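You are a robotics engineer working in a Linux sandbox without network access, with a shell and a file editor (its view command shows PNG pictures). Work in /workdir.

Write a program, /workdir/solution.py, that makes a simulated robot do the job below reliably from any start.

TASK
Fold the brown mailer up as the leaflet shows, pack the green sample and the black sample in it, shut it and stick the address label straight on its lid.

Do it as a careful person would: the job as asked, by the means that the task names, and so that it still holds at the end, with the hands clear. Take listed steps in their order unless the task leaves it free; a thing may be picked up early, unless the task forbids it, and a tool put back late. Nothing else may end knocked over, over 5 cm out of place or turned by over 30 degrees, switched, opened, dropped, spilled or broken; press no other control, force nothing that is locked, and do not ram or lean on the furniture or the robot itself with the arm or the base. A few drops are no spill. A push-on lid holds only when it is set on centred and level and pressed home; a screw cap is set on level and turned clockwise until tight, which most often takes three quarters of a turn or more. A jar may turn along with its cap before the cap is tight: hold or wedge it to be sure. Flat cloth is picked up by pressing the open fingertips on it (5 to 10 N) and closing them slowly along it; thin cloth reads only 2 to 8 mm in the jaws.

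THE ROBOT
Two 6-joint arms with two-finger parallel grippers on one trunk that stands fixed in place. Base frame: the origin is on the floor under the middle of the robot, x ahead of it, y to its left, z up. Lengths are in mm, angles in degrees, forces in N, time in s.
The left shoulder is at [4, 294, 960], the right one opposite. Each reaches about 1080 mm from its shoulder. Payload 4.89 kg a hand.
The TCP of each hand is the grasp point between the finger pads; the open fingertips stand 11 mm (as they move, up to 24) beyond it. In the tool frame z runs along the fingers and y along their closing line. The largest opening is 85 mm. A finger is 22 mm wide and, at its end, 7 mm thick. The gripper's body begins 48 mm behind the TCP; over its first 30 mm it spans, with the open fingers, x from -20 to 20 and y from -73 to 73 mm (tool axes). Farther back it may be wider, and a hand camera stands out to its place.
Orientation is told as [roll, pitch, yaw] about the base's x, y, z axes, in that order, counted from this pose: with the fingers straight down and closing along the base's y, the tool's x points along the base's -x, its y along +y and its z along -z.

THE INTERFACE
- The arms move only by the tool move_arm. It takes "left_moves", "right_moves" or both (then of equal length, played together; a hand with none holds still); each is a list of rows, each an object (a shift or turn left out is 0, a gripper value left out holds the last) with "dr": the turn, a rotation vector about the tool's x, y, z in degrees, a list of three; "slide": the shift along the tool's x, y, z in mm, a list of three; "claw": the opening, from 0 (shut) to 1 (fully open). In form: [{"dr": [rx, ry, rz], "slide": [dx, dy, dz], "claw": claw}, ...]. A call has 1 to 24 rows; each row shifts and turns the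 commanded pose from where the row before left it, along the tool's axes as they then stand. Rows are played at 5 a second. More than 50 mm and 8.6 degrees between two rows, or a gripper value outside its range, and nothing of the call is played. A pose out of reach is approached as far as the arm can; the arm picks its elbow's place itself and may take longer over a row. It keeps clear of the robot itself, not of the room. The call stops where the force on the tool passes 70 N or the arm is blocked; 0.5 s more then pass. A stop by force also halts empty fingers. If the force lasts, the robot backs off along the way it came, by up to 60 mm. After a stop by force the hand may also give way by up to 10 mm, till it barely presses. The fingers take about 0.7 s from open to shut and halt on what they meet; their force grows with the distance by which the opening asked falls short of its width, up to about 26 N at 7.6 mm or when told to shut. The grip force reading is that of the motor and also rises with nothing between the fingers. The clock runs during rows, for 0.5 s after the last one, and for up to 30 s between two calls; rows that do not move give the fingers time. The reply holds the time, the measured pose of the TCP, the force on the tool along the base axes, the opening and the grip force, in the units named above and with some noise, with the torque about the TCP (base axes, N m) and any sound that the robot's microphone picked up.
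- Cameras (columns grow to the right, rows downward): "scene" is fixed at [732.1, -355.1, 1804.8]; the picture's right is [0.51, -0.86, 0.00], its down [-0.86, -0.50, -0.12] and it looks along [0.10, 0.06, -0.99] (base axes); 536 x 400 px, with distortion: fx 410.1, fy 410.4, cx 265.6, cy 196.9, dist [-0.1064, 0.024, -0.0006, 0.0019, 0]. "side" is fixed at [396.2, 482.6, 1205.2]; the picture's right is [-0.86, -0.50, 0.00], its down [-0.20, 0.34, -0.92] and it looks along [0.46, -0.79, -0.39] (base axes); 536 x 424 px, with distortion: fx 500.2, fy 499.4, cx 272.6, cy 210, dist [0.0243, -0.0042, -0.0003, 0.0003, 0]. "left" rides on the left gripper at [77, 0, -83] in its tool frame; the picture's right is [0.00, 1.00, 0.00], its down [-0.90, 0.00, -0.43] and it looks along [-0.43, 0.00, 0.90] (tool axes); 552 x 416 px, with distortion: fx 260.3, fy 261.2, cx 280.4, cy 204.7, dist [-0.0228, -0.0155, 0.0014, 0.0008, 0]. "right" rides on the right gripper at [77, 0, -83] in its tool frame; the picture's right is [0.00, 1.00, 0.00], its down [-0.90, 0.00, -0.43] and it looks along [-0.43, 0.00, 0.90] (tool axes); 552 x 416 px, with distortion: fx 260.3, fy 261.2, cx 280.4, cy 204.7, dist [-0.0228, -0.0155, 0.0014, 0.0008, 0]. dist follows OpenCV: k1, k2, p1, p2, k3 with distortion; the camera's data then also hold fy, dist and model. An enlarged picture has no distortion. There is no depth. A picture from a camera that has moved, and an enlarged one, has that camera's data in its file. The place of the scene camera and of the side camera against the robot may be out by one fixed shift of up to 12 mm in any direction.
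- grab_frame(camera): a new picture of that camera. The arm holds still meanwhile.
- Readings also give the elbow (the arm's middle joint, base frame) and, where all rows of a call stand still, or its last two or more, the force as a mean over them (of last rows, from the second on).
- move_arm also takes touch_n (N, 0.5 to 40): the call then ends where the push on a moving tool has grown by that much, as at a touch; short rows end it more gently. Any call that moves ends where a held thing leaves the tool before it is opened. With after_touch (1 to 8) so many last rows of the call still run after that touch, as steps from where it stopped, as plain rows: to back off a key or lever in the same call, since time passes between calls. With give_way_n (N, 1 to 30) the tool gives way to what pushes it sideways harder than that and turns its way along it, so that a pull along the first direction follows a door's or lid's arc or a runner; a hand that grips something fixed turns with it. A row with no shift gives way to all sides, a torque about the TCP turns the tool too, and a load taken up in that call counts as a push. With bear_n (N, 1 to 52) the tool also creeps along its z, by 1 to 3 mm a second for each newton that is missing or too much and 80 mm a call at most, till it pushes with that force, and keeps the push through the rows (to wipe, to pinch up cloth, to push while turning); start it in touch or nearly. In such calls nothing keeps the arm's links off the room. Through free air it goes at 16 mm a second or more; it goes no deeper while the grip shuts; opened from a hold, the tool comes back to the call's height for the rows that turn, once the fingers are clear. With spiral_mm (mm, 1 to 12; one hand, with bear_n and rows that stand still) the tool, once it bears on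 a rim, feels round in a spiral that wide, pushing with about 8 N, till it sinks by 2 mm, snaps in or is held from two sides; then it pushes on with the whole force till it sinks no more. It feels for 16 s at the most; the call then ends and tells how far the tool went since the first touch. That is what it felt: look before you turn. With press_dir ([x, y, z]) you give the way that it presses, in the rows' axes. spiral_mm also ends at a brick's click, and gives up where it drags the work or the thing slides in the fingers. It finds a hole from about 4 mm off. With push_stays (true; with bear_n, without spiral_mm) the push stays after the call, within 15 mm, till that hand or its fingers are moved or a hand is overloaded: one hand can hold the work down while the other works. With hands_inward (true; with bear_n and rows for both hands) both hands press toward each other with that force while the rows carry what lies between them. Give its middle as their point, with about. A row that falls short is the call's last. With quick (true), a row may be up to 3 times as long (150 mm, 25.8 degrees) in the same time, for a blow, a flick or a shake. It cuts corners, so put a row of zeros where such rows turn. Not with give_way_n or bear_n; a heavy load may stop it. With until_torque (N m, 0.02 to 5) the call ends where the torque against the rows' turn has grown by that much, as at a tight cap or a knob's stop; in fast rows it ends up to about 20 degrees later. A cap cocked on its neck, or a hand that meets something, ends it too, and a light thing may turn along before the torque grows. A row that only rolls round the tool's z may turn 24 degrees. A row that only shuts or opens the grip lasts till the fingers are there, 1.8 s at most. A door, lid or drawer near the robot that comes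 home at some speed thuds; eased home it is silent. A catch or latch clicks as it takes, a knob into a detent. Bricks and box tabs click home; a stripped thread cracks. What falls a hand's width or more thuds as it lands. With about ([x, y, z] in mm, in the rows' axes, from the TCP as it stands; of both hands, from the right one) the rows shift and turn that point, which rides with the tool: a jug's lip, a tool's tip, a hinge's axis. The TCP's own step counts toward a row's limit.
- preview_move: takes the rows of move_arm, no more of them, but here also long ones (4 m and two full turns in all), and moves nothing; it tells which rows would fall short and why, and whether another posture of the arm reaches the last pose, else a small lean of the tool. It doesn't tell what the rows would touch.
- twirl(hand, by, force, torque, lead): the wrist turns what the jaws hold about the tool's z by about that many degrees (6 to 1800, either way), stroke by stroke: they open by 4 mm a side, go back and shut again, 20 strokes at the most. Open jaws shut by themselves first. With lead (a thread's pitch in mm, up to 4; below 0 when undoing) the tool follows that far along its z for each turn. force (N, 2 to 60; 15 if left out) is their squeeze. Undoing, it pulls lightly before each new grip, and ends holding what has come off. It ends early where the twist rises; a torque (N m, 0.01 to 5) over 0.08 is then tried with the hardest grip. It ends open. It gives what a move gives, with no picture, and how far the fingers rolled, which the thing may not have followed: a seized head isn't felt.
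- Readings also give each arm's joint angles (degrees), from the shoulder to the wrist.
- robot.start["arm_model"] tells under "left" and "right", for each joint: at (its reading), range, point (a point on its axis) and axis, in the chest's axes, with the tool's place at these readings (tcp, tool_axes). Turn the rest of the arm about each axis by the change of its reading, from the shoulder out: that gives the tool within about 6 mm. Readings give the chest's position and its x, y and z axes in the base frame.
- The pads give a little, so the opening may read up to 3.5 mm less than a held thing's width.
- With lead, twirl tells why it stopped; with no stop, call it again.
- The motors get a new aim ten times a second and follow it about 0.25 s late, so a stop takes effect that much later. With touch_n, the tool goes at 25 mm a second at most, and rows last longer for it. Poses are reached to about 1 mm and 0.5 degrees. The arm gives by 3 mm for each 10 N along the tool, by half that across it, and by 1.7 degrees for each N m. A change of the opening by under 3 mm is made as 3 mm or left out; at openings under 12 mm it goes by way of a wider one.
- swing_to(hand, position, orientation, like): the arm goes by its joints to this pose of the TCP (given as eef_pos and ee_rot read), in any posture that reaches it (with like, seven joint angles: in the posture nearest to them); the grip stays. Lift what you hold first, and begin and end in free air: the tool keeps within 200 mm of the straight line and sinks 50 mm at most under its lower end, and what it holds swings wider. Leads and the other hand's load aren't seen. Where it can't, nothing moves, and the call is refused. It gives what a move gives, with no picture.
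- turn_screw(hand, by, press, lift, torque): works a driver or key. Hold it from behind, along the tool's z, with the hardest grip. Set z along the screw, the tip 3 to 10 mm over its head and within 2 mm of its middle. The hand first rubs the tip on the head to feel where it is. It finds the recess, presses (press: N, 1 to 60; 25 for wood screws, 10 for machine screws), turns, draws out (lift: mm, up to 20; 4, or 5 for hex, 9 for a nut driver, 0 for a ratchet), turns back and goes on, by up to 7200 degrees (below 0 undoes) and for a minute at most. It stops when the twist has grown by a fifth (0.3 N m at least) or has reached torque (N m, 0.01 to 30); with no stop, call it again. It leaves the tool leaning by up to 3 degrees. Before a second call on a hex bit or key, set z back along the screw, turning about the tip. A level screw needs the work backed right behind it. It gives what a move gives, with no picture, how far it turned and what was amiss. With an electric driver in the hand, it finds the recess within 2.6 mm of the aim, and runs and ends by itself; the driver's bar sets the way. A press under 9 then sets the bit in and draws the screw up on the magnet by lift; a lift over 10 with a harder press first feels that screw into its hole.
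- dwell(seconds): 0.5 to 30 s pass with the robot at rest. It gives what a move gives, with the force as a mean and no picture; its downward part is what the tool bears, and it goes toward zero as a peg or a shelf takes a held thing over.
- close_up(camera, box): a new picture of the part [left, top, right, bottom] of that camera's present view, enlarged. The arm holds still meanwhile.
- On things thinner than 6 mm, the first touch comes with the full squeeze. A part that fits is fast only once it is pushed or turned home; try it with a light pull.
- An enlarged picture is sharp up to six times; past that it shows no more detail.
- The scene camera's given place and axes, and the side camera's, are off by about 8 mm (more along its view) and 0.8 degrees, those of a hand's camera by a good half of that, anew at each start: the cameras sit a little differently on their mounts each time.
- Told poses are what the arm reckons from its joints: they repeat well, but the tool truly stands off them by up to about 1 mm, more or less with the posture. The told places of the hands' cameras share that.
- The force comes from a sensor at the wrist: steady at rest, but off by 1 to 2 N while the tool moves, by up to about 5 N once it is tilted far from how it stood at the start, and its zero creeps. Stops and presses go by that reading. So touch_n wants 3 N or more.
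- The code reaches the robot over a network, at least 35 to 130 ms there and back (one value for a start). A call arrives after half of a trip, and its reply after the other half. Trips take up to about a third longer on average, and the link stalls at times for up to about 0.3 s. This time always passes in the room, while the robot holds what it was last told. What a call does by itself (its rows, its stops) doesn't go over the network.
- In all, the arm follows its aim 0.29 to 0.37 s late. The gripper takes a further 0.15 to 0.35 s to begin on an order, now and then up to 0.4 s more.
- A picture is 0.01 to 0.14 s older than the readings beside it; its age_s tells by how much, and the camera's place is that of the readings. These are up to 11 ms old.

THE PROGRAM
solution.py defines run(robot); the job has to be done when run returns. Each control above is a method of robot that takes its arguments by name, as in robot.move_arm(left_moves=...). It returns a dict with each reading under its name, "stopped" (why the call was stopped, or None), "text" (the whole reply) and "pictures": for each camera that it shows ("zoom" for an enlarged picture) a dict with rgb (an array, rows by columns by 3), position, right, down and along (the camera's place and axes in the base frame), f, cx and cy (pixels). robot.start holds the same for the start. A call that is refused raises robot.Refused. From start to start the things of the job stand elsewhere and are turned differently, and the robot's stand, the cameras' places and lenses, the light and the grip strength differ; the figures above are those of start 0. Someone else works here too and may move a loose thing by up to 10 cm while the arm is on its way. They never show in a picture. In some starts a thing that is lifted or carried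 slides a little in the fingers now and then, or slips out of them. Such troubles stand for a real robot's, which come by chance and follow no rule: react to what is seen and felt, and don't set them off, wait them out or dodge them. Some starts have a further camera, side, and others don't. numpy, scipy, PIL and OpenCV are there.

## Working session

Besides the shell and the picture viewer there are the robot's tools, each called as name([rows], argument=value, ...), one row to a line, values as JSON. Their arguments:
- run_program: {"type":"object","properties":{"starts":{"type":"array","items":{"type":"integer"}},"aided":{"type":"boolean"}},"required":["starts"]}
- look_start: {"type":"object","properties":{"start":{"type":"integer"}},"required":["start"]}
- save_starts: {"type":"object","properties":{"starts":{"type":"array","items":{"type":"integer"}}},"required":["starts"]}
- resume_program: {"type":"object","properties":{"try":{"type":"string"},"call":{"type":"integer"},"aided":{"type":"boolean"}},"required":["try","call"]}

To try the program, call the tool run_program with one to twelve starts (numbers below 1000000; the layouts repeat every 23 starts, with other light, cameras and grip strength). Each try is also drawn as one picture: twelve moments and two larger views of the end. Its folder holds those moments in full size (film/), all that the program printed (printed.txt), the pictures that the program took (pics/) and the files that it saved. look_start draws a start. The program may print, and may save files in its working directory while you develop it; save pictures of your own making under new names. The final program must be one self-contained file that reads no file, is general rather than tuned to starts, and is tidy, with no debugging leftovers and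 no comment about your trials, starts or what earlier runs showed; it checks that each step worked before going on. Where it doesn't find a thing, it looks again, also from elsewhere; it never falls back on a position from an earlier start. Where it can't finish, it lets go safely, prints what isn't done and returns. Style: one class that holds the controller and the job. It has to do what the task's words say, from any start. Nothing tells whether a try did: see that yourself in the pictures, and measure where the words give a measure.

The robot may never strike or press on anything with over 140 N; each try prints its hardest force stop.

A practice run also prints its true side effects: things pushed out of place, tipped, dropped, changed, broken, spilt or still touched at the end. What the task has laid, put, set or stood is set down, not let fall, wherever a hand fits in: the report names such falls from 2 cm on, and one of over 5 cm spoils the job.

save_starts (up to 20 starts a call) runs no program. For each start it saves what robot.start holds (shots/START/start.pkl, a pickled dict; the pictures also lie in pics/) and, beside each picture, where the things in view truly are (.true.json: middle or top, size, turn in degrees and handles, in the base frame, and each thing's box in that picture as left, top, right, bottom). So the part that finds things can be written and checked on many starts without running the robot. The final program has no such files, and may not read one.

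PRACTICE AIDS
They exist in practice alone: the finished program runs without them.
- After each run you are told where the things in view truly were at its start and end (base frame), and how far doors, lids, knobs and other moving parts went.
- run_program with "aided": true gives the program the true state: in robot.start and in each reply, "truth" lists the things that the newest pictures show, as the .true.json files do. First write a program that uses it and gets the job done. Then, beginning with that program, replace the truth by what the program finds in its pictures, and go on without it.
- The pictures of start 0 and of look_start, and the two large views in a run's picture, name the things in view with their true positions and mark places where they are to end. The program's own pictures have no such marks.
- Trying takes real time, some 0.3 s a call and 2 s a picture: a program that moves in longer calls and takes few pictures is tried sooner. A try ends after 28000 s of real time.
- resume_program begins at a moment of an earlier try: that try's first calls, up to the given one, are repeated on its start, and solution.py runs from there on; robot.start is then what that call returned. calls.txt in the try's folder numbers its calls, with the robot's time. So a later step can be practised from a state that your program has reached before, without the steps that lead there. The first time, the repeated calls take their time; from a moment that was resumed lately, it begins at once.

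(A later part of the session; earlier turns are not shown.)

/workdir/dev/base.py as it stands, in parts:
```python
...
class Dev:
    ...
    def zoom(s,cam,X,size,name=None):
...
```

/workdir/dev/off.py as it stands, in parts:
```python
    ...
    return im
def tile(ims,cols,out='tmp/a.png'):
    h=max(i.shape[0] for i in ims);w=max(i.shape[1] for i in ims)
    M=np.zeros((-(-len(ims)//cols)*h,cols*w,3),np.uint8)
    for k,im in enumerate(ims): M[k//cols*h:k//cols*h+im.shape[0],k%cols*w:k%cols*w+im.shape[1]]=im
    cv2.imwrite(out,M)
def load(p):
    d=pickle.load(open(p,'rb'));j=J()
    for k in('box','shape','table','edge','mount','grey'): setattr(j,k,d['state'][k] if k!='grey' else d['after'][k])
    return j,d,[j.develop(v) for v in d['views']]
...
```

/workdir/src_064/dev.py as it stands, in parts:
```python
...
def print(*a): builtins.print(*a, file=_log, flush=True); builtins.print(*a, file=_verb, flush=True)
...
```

```bash
cd /workdir && cat src/a_head.py src/a2_model.py src/b_motion.py
```

```text
"""Folds a die-cut mailer, packs two samples in it, shuts it and sticks a label on its lid.

Lengths are in mm, angles in degrees and forces in N. The mailer's own frame has its origin
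on the table under the middle of its floor, u along the front wall, v toward the lid and z up.
"""
import itertools
import re

import cv2
import numpy as np
from scipy.spatial.transform import Rotation

X, Y, Z = np.eye(3)
DOWN = np.diag([-1.0, 1.0, -1.0])
HAND = {1: "right", -1: "left"}


def sin(angle):
    return np.sin(np.radians(angle))


def cos(angle):
    return np.cos(np.radians(angle))


def wrap(angle, period=360):
    return (angle + period / 2) % period - period / 2


def unit(vector):
    return np.asarray(vector, float) / np.linalg.norm(vector)


def turn(axis, angle):
    return cv2.Rodrigues(unit(axis) * np.radians(angle))[0]


def aim(fingers, camera_side):
    """Tool axes with the fingers along one vector and the hand camera toward the other."""
    z = unit(fingers)
    x = unit(camera_side - z * (z @ camera_side))
    return np.stack([x, np.cross(z, x), z], 1)


def lean(side, outward, forward=0, camera_side=-Y):
    """Tool axes with the fingers down, the hand leaning out to one side of the mailer and toward its front."""
    return aim(-side * X * np.tan(np.radians(outward)) + Y * np.tan(np.radians(forward)) - Z, camera_side)


def tip_length(opening):
    """How far the fingertips stand beyond the TCP."""
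    return np.sqrt(57.5 ** 2 - (opening / 2 - 5.7) ** 2) - 33.4


def strip(half, near, far):
    return [(-half, near), (half, near), (half, far), (-half, far)]


def die_cut():
    """The blank: for each panel its parent, the point and axis of its hinge, and its outline."""
    tuck = [(68.5, 180.1), (68.5, 216), (64, 227), (55, 233), (45, 234.5)]
    ear = [(79.9, 45), (118, 45), (118, 83.5), (94, 98.7), (79.9, 99)]
    wing = [(72, 104), (91, 108), (108, 120), (122.7, 137), (122.7, 157), (72, 175)]
    panels = {
        "floor": (None, None, None, strip(83.3, -41.5, 41.5)),
        "front wall": ("floor", -41.5 * Y, -X, strip(79.9, -100.7, -41.5)),
        "back wall": ("floor", 41.5 * Y, X, strip(79.9, 41.5, 100.6)),
        "lid": ("back wall", 100.6 * Y, X, strip(73, 100.6, 180.1)),
        "tuck flap": ("lid", 180.1 * Y, X, tuck + [(-u, v) for u, v in tuck[::-1]]),
    }
    for side, name in HAND.items():
        for panel, parent, hinge, outline in (
                ("front ear", "front wall", 79.9, [(u, -v) for u, v in ear]),
                ("back ear", "back wall", 79.9, ear),
                ("lid wing", "lid", 72, wing),
                ("outer wall", "floor", 83.3, [(83.3, -43.2), (142.4, -43.2), (142.4, 43.2), (83.3, 43.2)]),
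                ("wall top", name + " outer wall", 142.4, [(142.4, -40), (149.1, -40), (149.1, 40), (142.4, 40)]),
                ("inner wall", name + " wall top", 149.1, [(149.1, -39.2), (207, -36.2), (207, 36.2), (149.1, 39.2)])):
            panels[f"{name} {panel}"] = (parent, side * hinge * X, -side * Y, [(side * u, v) for u, v in outline])
    return panels


def slab(length, width):
    return {"floor": (None, None, None, strip(length / 2, -width / 2, width / 2))}


def rim(outline):
    """A convex outline's corners; and points along it with the direction there and the way outward."""
    corners = np.c_[np.array(outline, float), np.zeros(len(outline))]
    points = []
    for a, b in zip(corners, np.roll(corners, -1, 0)):
        along = unit(b - a)
        outward = np.cross(along, Z) * np.sign(np.cross(along, Z) @ (a - corners.mean(0)))
        count = int(np.linalg.norm(b - a) / 5)
        points += [(a + (b - a) * (i + 1) / (count + 1), along, outward) for i in range(count)]
    return corners, np.array(points)


SAMPLES = ("green sample", "black sample")
PANELS = {"mailer": die_cut(), "label": slab(85, 40), "feeder": slab(119, 119), **{kind: slab(80, 54) for kind in SAMPLES}}
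THICKNESS = {"mailer": 2.9, "label": 0.2, "feeder": 75.0, **{kind: 17.0 for kind in SAMPLES}}
PACKED_AT = dict(zip(SAMPLES, (2.9, 19.9)))
RIMS = {kind: {name: rim(panel[3]) for name, panel in panels.items()} for kind, panels in PANELS.items()}
HINGES = list(PANELS["mailer"])[1:]
POSE = {"x": 15, "y": 15, "yaw": 5}
FEEDER_HEIGHT = 75.7
WORK_Y = -150


class MailerJob:
    """The controller and the job. A step that goes wrong raises RuntimeError; one that keeps going wrong, TimeoutError."""

    def __init__(self, robot):
        self.robot = robot
        self.reply = robot.start
        self.command = {hand: self.measured(hand) for hand in HAND.values()}
        self.opening = {hand: min(85.0, robot.start[hand + "_opening"]) for hand in HAND.values()}
        self.clicks = 0
        self.loaded = None
        self.lid_home = self.peeled = False
        self.table, self.edge = 730.0, 0.0
        self.grey = {}
        self.mount = {camera: np.zeros(6) for camera in ("scene", "left", "right")}
        self.shape = dict.fromkeys(HINGES, 0.0)
        self.box = dict(self.shape, kind="mailer", x=780.0, y=-300.0, z=0.0, yaw=0.0)

    # ------------------------------------------------------------------ motion

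    def call(self, control, **arguments):
        reply = getattr(self.robot, control)(**arguments)
        if "left_eef_pos" in reply:
            self.reply = reply
        self.clicks += reply["text"].count("click")
        return reply

    def measured(self, hand):
        angles = Rotation.from_euler("xyz", self.reply[hand + "_ee_rot"], degrees=True)
        return np.array(self.reply[hand + "_eef_pos"], float), angles.as_matrix() @ DOWN

    def resync(self):
        """With both hands in free air, takes the poses that are read as those from which the next rows start."""
        self.command = {hand: self.measured(hand) for hand in HAND.values()}

    def force(self, hand):
        return np.array(self.reply[hand + "_ft_force"])

    def gap(self, hand):
        return self.reply[hand + "_opening"]

    def tip(self, hand):
        place, axes = self.command[hand]
        return place + axes[:, 2] * tip_length(self.opening[hand])

    def rows(self, hand, way, step):
        """Cuts a way of (fingertip, axes, opening) into rows; None or a missing item is kept."""
        (place, axes), opening = self.command[hand], self.opening[hand]
        tip, result = self.tip(hand), []
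        for point in way:
            given = tuple(point) + (None,) * (3 - len(point))
            goal = [old if new is None else new for old, new in zip((tip, axes, opening), given)]
            twist = Rotation.from_matrix(axes.T @ goal[1]).as_rotvec()
            shift = goal[0] - goal[1][:, 2] * tip_length(goal[2]) - place
            count = int(max(np.linalg.norm(shift) / step, np.degrees(np.linalg.norm(twist)) / 8) + 0.999) or 1
            for i in range(1, count + 1):
                row = {"dr": (np.degrees(twist) / count).tolist(), "slide": (axes.T @ shift / count).tolist()}
                width = opening + (goal[2] - opening) * i / count
                if goal[2] != opening:
                    row["claw"] = float(np.clip(width / 85, 0, 1))
                place, axes = place + shift / count, axes @ cv2.Rodrigues(twist / count)[0]
                result.append((row, place, axes, width))
            tip, opening = np.array(goal[0], float), goal[2]
        return result

    def move_both(self, ways, step=40, wait=0, **options):
        """Takes the hands along their ways at once. Tells whether a touch ended the move."""
        plans = {hand: self.rows(hand, way, step) for hand, way in ways.items()}
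        length = max(map(len, plans.values())) + wait
        for plan in plans.values():
            plan += [({"dr": [0, 0, 0], "slide": [0, 0, 0]},) + plan[-1][1:]] * (length - len(plan))
        for first in range(0, length, 24):
            moves = {hand + "_moves": [entry[0] for entry in plan[first:first + 24]] for hand, plan in plans.items()}
            pushes = {hand: self.force(hand)[2] for hand in HAND.values() if hand not in ways}
            reply = self.call("move_arm", **moves, **options)
            stop, short = reply["stopped"], "out of reach" in reply["text"]
            found = re.search(r"stopped in row (\d+)", reply["text"])
            last = first + int(found.group(1)) - 1 if stop and found else min(first + 24, length) - 1
            for hand, plan in plans.items():
                self.command[hand] = self.measured(hand) if stop or short else plan[last][1:3]
                self.opening[hand] = plan[last][3]
            off = max(np.linalg.norm(self.command[hand][0] - plan[last][1]) for hand, plan in plans.items())
            for hand, push in pushes.items():
                if stop and push - self.force(hand)[2] > 8:
                    self.press_again(hand)
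            if stop and "left the tool" in stop:
                if self.loaded:
                    self.loaded = None
                    raise RuntimeError("the load slipped out of the fingers")
            elif stop and "touch_n" in options and "blocked" not in stop:
                return True
            elif stop or off > 8:
                raise RuntimeError(stop or "a pose was out of reach")
            if stop or short and last < length - 1:
                rest = {hand: [(place + axes[:, 2] * tip_length(width), axes, width) for _, place, axes, width in plan[last:]]
                        for hand, plan in plans.items()}
                return self.move_both(rest, 45, 0, **options)
        return False

    def press_again(self, hand):
        """A stop of one hand eases the other one too: takes that back to where it was pressing."""
        point = self.tip(hand), self.command[hand][1]
        self.command[hand] = self.measured(hand)
        self.move(hand, point, step=6, wait=2)

    def move(self, hand, *way, **options):
        return self.move_both({hand: way}, **options)

    def placed(self, thing, *way):
        """A way that is given in a thing's own frame, in the base frame."""
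        axes, origin = turn(Z, thing["yaw"]), np.array([thing["x"], thing["y"], self.table + thing["z"]])
        return [(origin + axes @ point[0], axes @ point[1], *point[2:]) for point in way]

    def held_as(self, hand, thing):
        """The hand's fingertip and axes in a thing's own frame."""
        origin, axes = self.placed(thing, (np.zeros(3), np.eye(3)))[0]
        return axes.T @ (self.tip(hand) - origin), axes.T @ self.command[hand][1]

    def go(self, hand, *way, **options):
        """Moves along a way in the mailer's frame, with whichever long wall is nearer taken as the front."""
        return self.move(hand, *self.placed(dict(self.box, yaw=wrap(self.box["yaw"] + 90, 180) - 90), *way), **options)

    def nudge(self, hand, shift, **options):
        return self.move(hand, (self.tip(hand) + shift,), **options)

    def grip(self, hand, opening, wait=4):
        """Sets the opening with the TCP at rest and returns the opening that is read."""
        place, axes = self.command[hand]
        self.move(hand, (place + axes[:, 2] * tip_length(opening), axes, opening), wait=wait)
        return self.gap(hand)

    def bear(self, hand, point, axes, force):
        """Holds the mailer down at a point of its frame, with the push straight down."""
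        self.go(hand, (point + 8 * Z, axes), wait=2)
        before = self.force(hand)
        self.go(hand, (point - force / 2.4 * Z - 3 * Y, axes), step=6, wait=2)
        push = self.force(hand) - before
        if push[2] < force / 3:
            raise RuntimeError("the fingers found nothing to hold down")
        self.nudge(hand, np.r_[push[:2] / 3, min(push[2] - force, 0) / 2.4], step=6, wait=2)

    @staticmethod
    def aside(hand):
        """Where a hand waits: out of the overhead view, with its camera on the workplace."""
        side = 1 if hand == "right" else -1
        return np.array([490.0, -150 - side * 235, 965]), aim([0.5, side * 0.6, -0.62], -X), 0

    def stand_aside(self):
        ways = {hand: [self.aside(hand)] for hand in HAND.values() if np.linalg.norm(self.tip(hand) - self.aside(hand)[0]) > 5}
        if ways:
            self.move_both(ways, wait=1)
        self.resync()

    def let_go(self):
        """Sets down what is carried, frees the fingers and draws both hands back."""
        def try_to(move, *arguments, **options):
            try:
                move(*arguments, **options)
            except (RuntimeError, self.robot.Refused) as trouble:
                print(f"Drawing back: {trouble}")

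        for hand in HAND.values():
            if self.loaded == hand:
                try_to(self.nudge, hand, (self.table - self.tip(hand)[2]) * Z, touch_n=6)
                self.loaded = None
            if self.tip(hand)[2] < self.table + 200:
                if self.gap(hand) > self.opening[hand] + 1.5:
                    try_to(self.grip, hand, min(85, self.gap(hand) + 20))
                back = -180 * X if self.tip(hand)[2] < self.table - 8 else -110 * self.command[hand][1][:, 2]
                try_to(self.nudge, hand, back, step=25)
                try_to(self.nudge, hand, max(self.table + 220 - self.tip(hand)[2], 0) * Z)
        for hand in ("right", "left", "right"):
            try_to(self.move, hand, self.aside(hand)[:1], self.aside(hand))

    # ------------------------------------------------------------------ pictures

    def picture(self, camera, points=None):
        """An undistorted picture; of the scene camera, enlarged to the given points."""
        first = self.robot.start["pictures"][camera]
        height, width = first["rgb"].shape[:2]
        box = [0, 0, width - 1, height - 1]
        if points is not None:
            pixels = self.project(self.view(camera, first), points)
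            box = np.clip(np.r_[pixels.min(0), pixels.max(0)], 0, box[2:] * 2).astype(int).tolist()
        return self.develop(self.view(camera, self.call("close_up", camera=camera, box=box)["pictures"]["zoom"]))

    def view(self, camera, picture):
        return dict(camera=camera, rgb=picture["rgb"], f=picture["f"], centre=np.array([picture["cx"], picture["cy"]]),
                    position=np.array(picture["position"]), robot=self.robot_balls(),
                    axes=np.array([picture["right"], picture["down"], picture["along"]]))

    def robot_balls(self):
        """Balls (x, y, z, radius) that cover the hands and the forearms."""
        balls = []
        for hand in HAND.values():
            place, axes = self.measured(hand)
            half = max(self.gap(hand), 0) / 2
            end = tip_length(2 * half)
            local = [(0, 0, -85, 48), (0, 0, -130, 48), (0, 0, -180, 60), (0, 0, -240, 80), (45, 0, -90, 22), (77, 0, -90, 28)]
            for s in (1, -1):
                local += [(0, s * (half + 4), end - 7, 15), (0, s * (half + 6), end - 22, 16), (0, s * (half + 9), end - 38, 20),
                          (0, s * (half + 17), end - 56, 25), (0, s * (half / 2 + 32), end - 78, 27), (0, s * (half / 2 + 8), end - 68, 24)]
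            balls += [np.r_[place + axes @ ball[:3], ball[3]] for ball in np.array(local, float)]
            wrist, elbow = place - 240 * axes[:, 2], np.array(self.reply[hand + "_elbow"])
            balls += [np.r_[wrist + (elbow - wrist) * t, 125 - 50 * t] for t in (0.2, 0.4, 0.6, 0.8, 1)]
        return np.array(balls)

    def eye(self, view):
        """The camera's place and axes, corrected for the way it sits on its mount."""
        mount = self.mount[view["camera"]]
        return view["position"] + mount[:3] @ view["axes"], cv2.Rodrigues(np.radians(mount[3:]))[0] @ view["axes"]

    def project(self, view, points):
        place, axes = self.eye(view)
        local = (points - place) @ axes.T
        return view["centre"] + view["f"] * local[..., :2] / np.maximum(local[..., 2:], 1)
```

```bash
cd /workdir && ls runs/065_start113 runs/065_start113/film; cat runs/065_start113/printed.txt; ls runs/065_start113/pics | wc -l; tail -130 runs/065_start113/calls.txt | cut -c1-150 | head -60
```

```text
runs/065_start113:
calls.txt
film
film.png
pics
printed.txt
solution.py

runs/065_start113/film:
00_0s.png
01_40s.png
02_77s.png
03_112s.png
04_163s.png
05_232s.png
06_319s.png
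07_446s.png
08_618s.png
09_723s.png
10_847s.png
11_972s.png
Packing the green sample: the green sample didn't go into the tray
Packing the green sample: the green sample didn't go into the tray
Packing the green sample: the green sample didn't go into the tray
Packing the green sample: the green sample didn't go into the tray
Packing the green sample: the green sample didn't go into the tray
Giving up: Packing the green sample failed five times. Not done: pack the green sample, pack the black sample, left wing, right wing, tuck flap, shut the lid, stick the label on.
470
470 791.0 s close_up
471 793.7 s move_arm
472 793.8 s close_up
473 794.0 s close_up
474 794.1 s close_up
475 796.0 s move_arm
476 798.2 s move_arm
477 802.8 s move_arm
478 804.4 s move_arm
479 806.0 s move_arm
480 808.4 s move_arm
481 808.5 s close_up
482 808.6 s close_up
483 808.8 s close_up
484 809.2 s close_up
485 809.3 s close_up
486 813.2 s move_arm
487 813.3 s close_up
488 815.0 s move_arm
489 815.1 s close_up
490 816.5 s move_arm
491 818.1 s move_arm
492 820.1 s move_arm
493 825.5 s move_arm
494 825.6 s close_up
495 825.7 s close_up
496 825.9 s close_up
497 831.2 s move_arm
498 833.3 s move_arm
499 834.3 s move_arm
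500 836.7 s move_arm
501 838.5 s move_arm
502 840.3 s move_arm
503 841.3 s move_arm
504 842.5 s move_arm
505 847.3 s move_arm
506 848.5 s move_arm
507 848.6 s close_up
508 848.7 s close_up
509 848.9 s close_up
510 849.2 s close_up
511 850.0 s close_up
512 850.3 s close_up
513 853.0 s move_arm
514 853.1 s close_up
515 853.2 s close_up
516 853.4 s close_up
517 855.4 s move_arm
518 857.6 s move_arm
519 862.2 s move_arm
520 863.8 s move_arm
521 865.4 s move_arm
522 867.8 s move_arm
523 867.9 s close_up
524 868.0 s close_up
525 868.1 s close_up
526 868.5 s close_up
527 868.7 s close_up
528 872.4 s move_arm
529 872.6 s close_up
```

```bash
cd /workdir && cat dev/t15.py; ls runs/065_start113/pics | head -30; ls runs/065_start113/pics | sed 's/^[0-9]*_//' | sort | uniq -c; awk '{print $1,$2,$4}' runs/065_start113/calls.txt | sed -n 255,380p | tr '\n' ';'
```

```text
exec(open('/workdir/dev/off.py').read())
ims=[]
for run in sorted(glob.glob('runs/062*')+glob.glob('runs/060*')):
    o=''
    for kind,st in zip(SAMPLES,('pack_the_black_sample','left_wing')):
        f=run+'/state_%s.pkl'%st
        if not os.path.exists(f): continue
        S=pickle.load(open(f,'rb'));j=J()
        for k in('box','shape','table','edge','mount','grey'): setattr(j,k,S[k])
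        v=picview(j,sorted(glob.glob(run+'/pics/*zoom.png'))[sum('close_up' in l and int(l.split()[0])<=S['n'] for l in open(run+'/calls.txt') if l[0].isdigit())-1],'scene')
        s=j.fit([v],j.search(v,dict(j.box,kind=kind,z=PACKED_AT[kind]),40,88),POSE)
        o+=' | uv %s yaw %.1f m %.2f c %.0f'%((turn(Z,-j.box['yaw'])@(j.middle(s)-j.middle(j.box)))[:2],wrap(s['yaw']-j.box['yaw'],180),j.match([v],s,4),j.cover([v],s))
        ims.append(cv2.resize(overlay(j,v,s,1),None,fx=.5,fy=.5))
    print(run[-8:],o)
tile(ims[:10],5)
000_left.json
000_left.png
000_right.json
000_right.png
000_scene.json
000_scene.png
000_side.json
000_side.png
002_zoom.json
002_zoom.png
003_zoom.json
003_zoom.png
004_zoom.json
004_zoom.png
005_zoom.json
005_zoom.png
008_zoom.json
008_zoom.png
010_zoom.json
010_zoom.png
013_zoom.json
013_zoom.png
017_zoom.json
017_zoom.png
019_zoom.json
019_zoom.png
022_zoom.json
022_zoom.png
024_zoom.json
024_zoom.png
      1 left.json
      1 left.png
      1 right.json
      1 right.png
      1 scene.json
      1 scene.png
      1 side.json
      1 side.png
    231 zoom.json
    231 zoom.png
255 429.2 close_up;256 431.1 move_arm;257 433.1 move_arm;258 434.5 move_arm;259 437.2 move_arm;260 442.8 move_arm;261 446.1 move_arm;262 448.1 move_arm;263 453.7 move_arm;264 456.1 move_arm;265 457.5 move_arm;266 460.9 move_arm;267 463.9 move_arm;268 464.0 close_up;269 464.1 close_up;270 464.2 close_up;271 466.2 move_arm;272 466.4 close_up;273 466.5 close_up;274 468.3 move_arm;275 471.7 move_arm;276 471.8 close_up;277 471.9 close_up;278 472.1 close_up;279 474.0 move_arm;280 476.0 move_arm;281 477.4 move_arm;282 479.9 move_arm;283 486.5 move_arm;284 488.9 move_arm;285 490.9 move_arm;286 496.5 move_arm;287 499.0 move_arm;288 500.4 move_arm;289 503.8 move_arm;290 505.8 move_arm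;291 505.9 close_up;292 506.1 close_up;293 506.2 close_up;294 508.2 move_arm;295 508.3 close_up;296 508.4 close_up;297 510.2 move_arm;298 514.6 move_arm;299 514.7 close_up;300 514.8 close_up;301 515.0 close_up;302 517.8 move_arm;303 519.8 move_arm;304 521.2 move_arm;305 524.1 move_arm;306 527.3 move_arm;307 530.5 move_arm;308 533.3 move_arm;309 536.7 move_arm;310 538.9 move_arm;311 539.0 close_up;312 539.1 close_up;313 539.3 close_up;314 543.2 move_arm;315 543.4 close_up;316 543.5 close_up;317 543.6 close_up;318 545.5 move_arm;319 547.5 move_arm;320 548.9 move_arm;321 552.1 move_arm;322 555.3 move_arm;323 558.5 move_arm;324 562.2 move_arm;325 565.6 move_arm;326 568.0 move_arm;327 568.1 close_up;328 568.3 close_up;329 568.4 close_up;330 572.2 move_arm;331 572.4 close_up;332 572.5 close_up;333 572.6 close_up;334 574.3 move_arm;335 576.5 move_arm;336 578.5 move_arm;337 580.9 move_arm;338 582.3 move_arm;339 585.9 move_arm;340 586.0 close_up;341 586.2 close_up;342 586.3 close_up;343 590.1 move_arm;344 590.2 close_up;345 590.4 close_up;346 590.5 close_up;347 592.2 move_arm;348 594.4 move_arm;349 597.7 move_arm;350 600.7 move_arm;351 602.3 move_arm;352 605.2 move_arm;353 607.2 move_arm;354 609.2 move_arm;355 611.1 move_arm;356 612.3 move_arm;357 614.1 move_arm;358 615.9 move_arm;359 618.3 move_arm;360 621.4 move_arm;361 623.4 move_arm;362 625.2 move_arm;363 626.2 move_arm;364 628.2 move_arm;365 630.0 move_arm;366 632.2 move_arm;367 633.6 move_arm;368 637.2 move_arm;369 637.3 close_up;370 637.4 close_up;371 637.5 close_up;372 641.4 move_arm;373 641.6 close_up;374 641.7 close_up;375 641.8 close_up;376 643.5 move_arm;377 645.7 move_arm;378 648.1 move_arm;379 651.1 move_arm;380 653.5 move_arm;
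```

View /workdir/runs/065_start113/film.png

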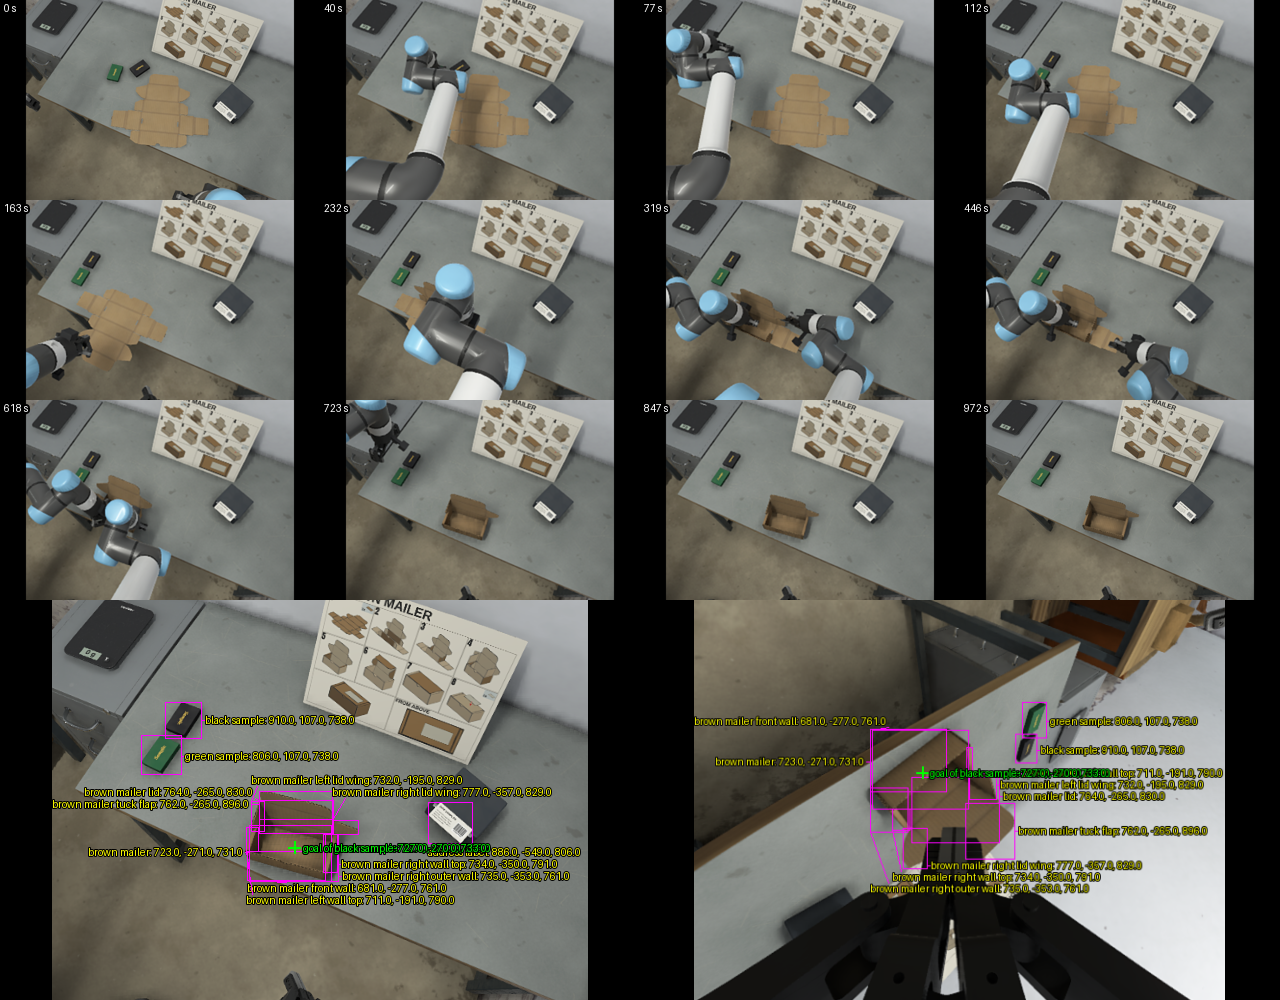

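```bash
cd /workdir && awk '{print $1,$2,$4}' runs/065_start113/calls.txt | sed -n 381,450p | tr '\n' ';'; cat > dev/zooms.py <<'EOF'
import sys,glob,json,cv2,numpy as np
run,lo,hi=sys.argv[1],int(sys.argv[2]),int(sys.argv[3])
cams=sys.argv[4] if len(sys.argv)>4 else 'all'
calls=[l.split() for l in open(run+'/calls.txt') if l[0].isdigit()]
cu=[(int(c[0]),c[1]) for c in calls if c[3]=='close_up']
files=sorted(glob.glob(run+'/pics/*zoom.png'))
ims=[]
for (n,t),f in zip(cu,files):
    if lo<=n<=hi:
        j=json.load(open(f[:-3]+'json'))
        cam='scene' if j['position'][2]>1500 else 'hand'
        if cams not in('all',cam): continue
        im=cv2.imread(f); s=min(420/im.shape[1],320/im.shape[0]); im=cv2.resize(im,None,fx=s,fy=s,interpolation=cv2.INTER_AREA)
        c=np.zeros((320,420,3),np.uint8); c[:im.shape[0],:im.shape[1]]=im
        cv2.putText(c,f'{n} t={t}',(4,16),0,.55,(0,255,255),1); ims.append(c)
while len(ims)%4: ims.append(np.zeros((320,420,3),np.uint8))
cv2.imwrite('tmp/a.png',np.vstack([np.hstack(ims[i:i+4]) for i in range(0,len(ims),4)]))
print(len(ims))
EOF
rm -f tmp/a.png; python3 dev/zooms.py runs/065_start113 385 425
```

```text
381 655.5 move_arm;382 658.2 move_arm;383 660.2 move_arm;384 663.1 move_arm;385 665.1 move_arm;386 666.6 move_arm;387 668.0 move_arm;388 670.4 move_arm;389 673.6 move_arm;390 675.6 move_arm;391 677.4 move_arm;392 678.4 move_arm;393 680.5 move_arm;394 682.4 move_arm;395 684.6 move_arm;396 686.0 move_arm;397 689.5 move_arm;398 689.7 close_up;399 689.8 close_up;400 689.9 close_up;401 690.4 close_up;402 690.5 close_up;403 690.7 close_up;404 694.7 move_arm;405 694.8 close_up;406 696.5 move_arm;407 696.6 close_up;408 698.0 move_arm;409 699.6 move_arm;410 701.8 move_arm;411 707.2 move_arm;412 707.3 close_up;413 707.5 close_up;414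 707.6 close_up;415 712.9 move_arm;416 715.0 move_arm;417 716.0 move_arm;418 718.2 move_arm;419 720.0 move_arm;420 721.8 move_arm;421 722.8 move_arm;422 724.0 move_arm;423 728.9 move_arm;424 730.1 move_arm;425 730.2 close_up;426 730.4 close_up;427 730.5 close_up;428 730.9 close_up;429 731.6 close_up;430 731.9 close_up;431 735.5 move_arm;432 735.6 close_up;433 735.7 close_up;434 735.9 close_up;435 737.8 move_arm;436 740.0 move_arm;437 744.6 move_arm;438 746.2 move_arm;439 747.7 move_arm;440 750.1 move_arm;441 750.2 close_up;442 750.4 close_up;443 750.5 close_up;444 750.8 close_up;445 751.0 close_up;446 754.9 move_arm;447 755.0 close_up;448 756.7 move_arm;449 756.8 close_up;450 758.2 move_arm;12
```

View /workdir/tmp/a.png

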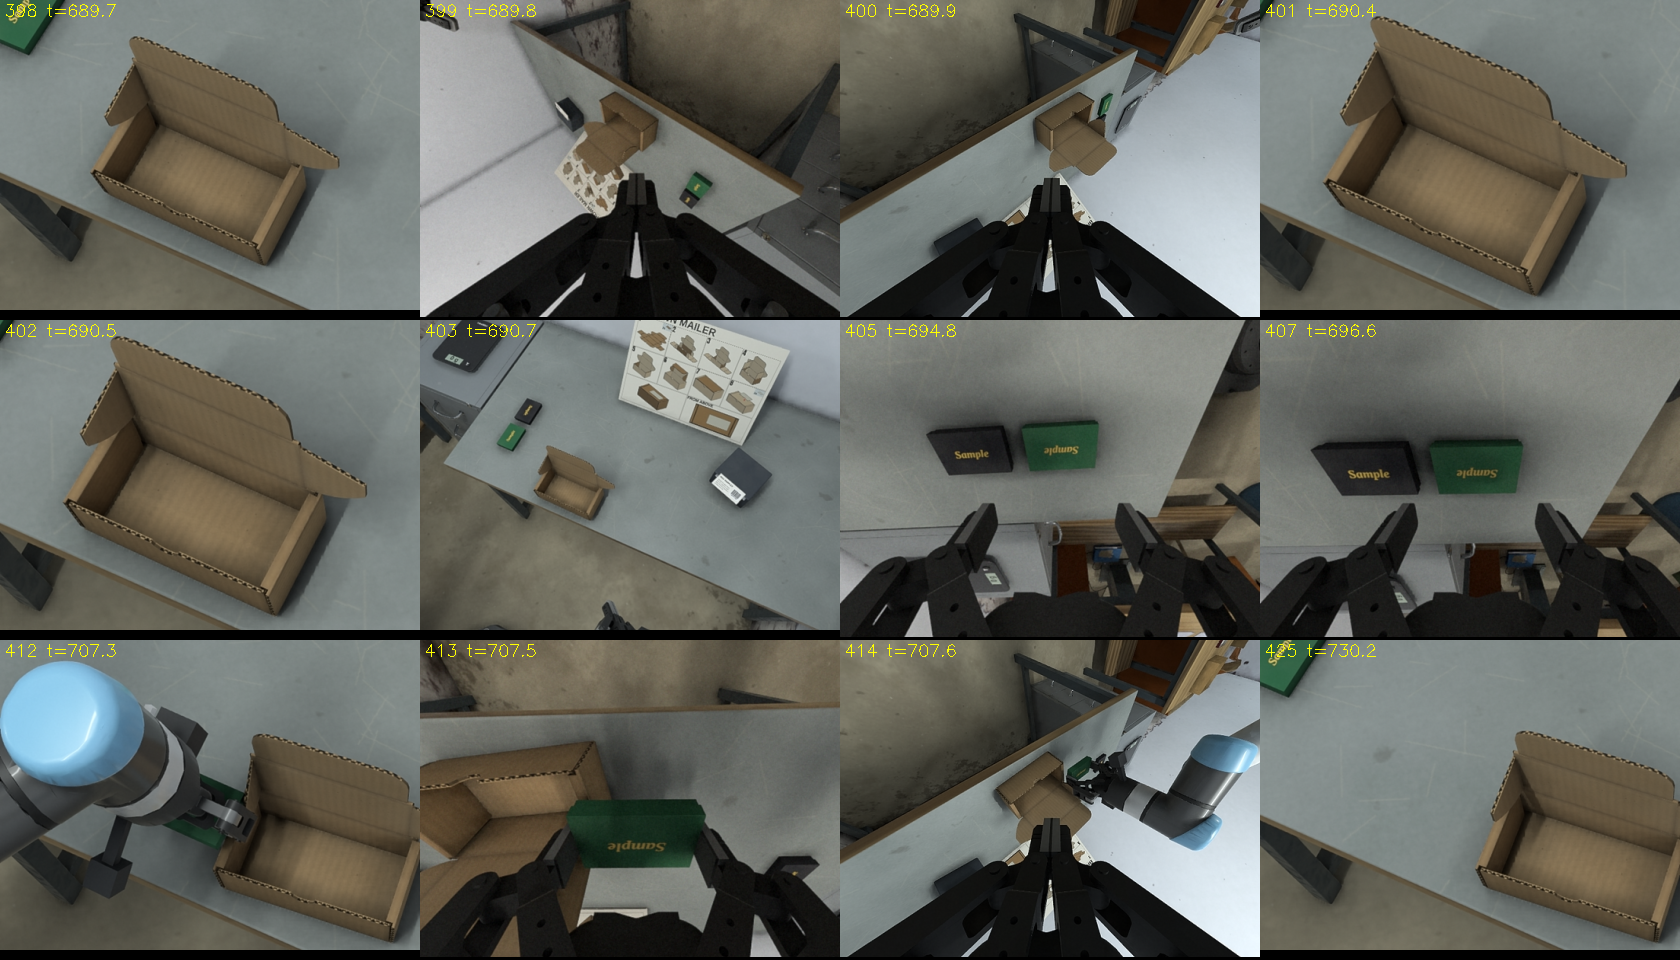

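```bash
cd /workdir && rm -f tmp/a.png; python3 dev/zooms.py runs/065_start113 262 400 scene
```

```text
16
```

View /workdir/tmp/a.png

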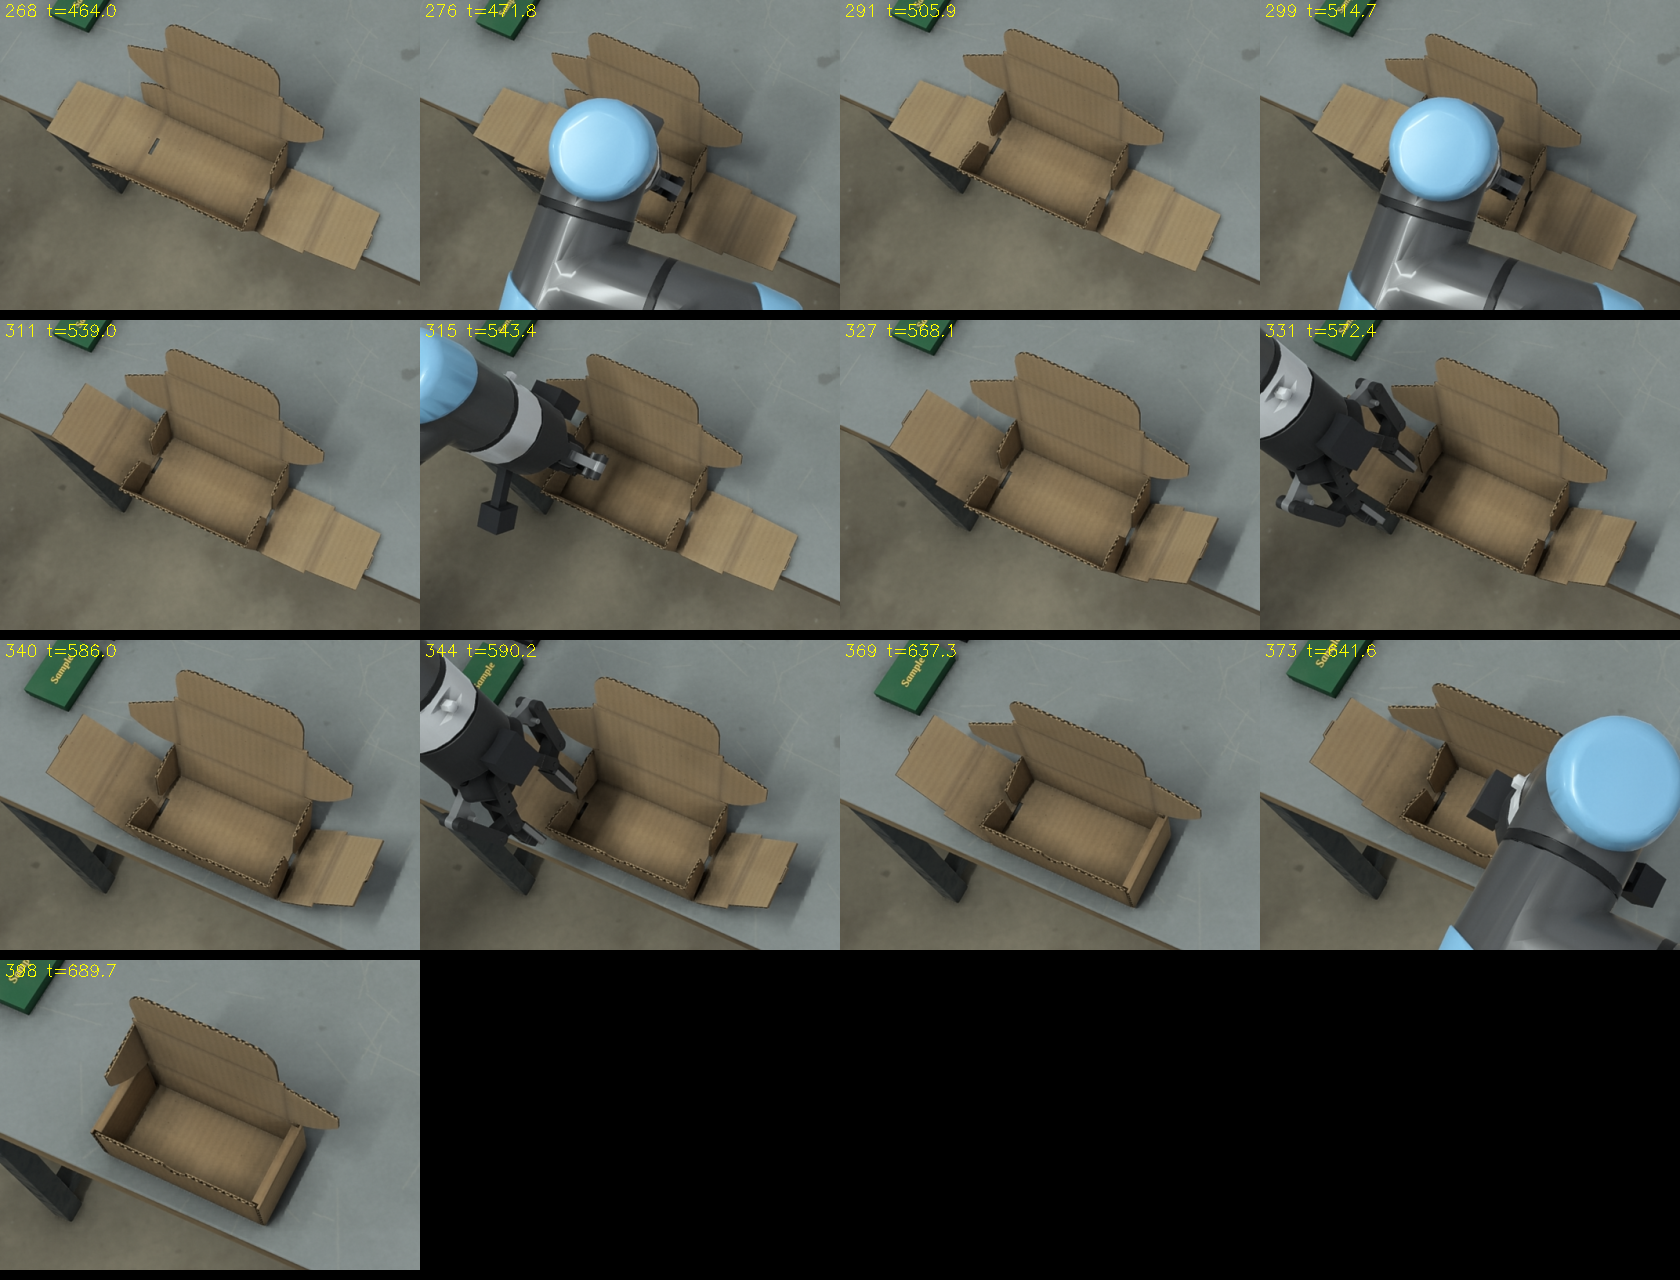

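```bash
cd /workdir && awk '$4=="close_up"{print $1}' runs/065_start118/calls.txt | tr '\n' ' ' | cut -c1-1400; rm -f tmp/a.png; python3 dev/zooms.py runs/065_start118 280 425 scene
```

```text
2 3 4 5 7 9 11 14 16 18 20 21 22 23 25 27 37 38 40 42 52 53 55 57 67 68 69 70 71 74 75 76 86 87 88 89 90 93 94 95 106 107 108 111 112 113 123 124 125 130 131 132 133 134 135 137 139 141 144 146 148 151 152 153 168 169 170 172 173 174 182 183 184 186 187 188 203 204 205 207 208 209 216 217 218 220 221 222 235 236 237 239 240 243 244 245 258 259 260 262 263 266 267 268 278 279 280 282 283 284 294 295 296 298 299 300 307 308 309 311 312 313 335 336 337 339 340 341 363 364 365 366 367 368 370 372 377 378 379 390 391 392 393 394 395 397 398 399 406 407 408 409 410 412 414 419 420 421 432 433 434 435 436 437 439 440 441 448 449 450 451 452 454 456 461 462 463 474 475 476 477 478 479 481 482 483 490 491 492 493 494 496 498 503 504 505 516 517 518 519 520 521 523 524 525 532 533 534 535 536 538 540 545 546 547 558 559 560 561 562 563 
24
```

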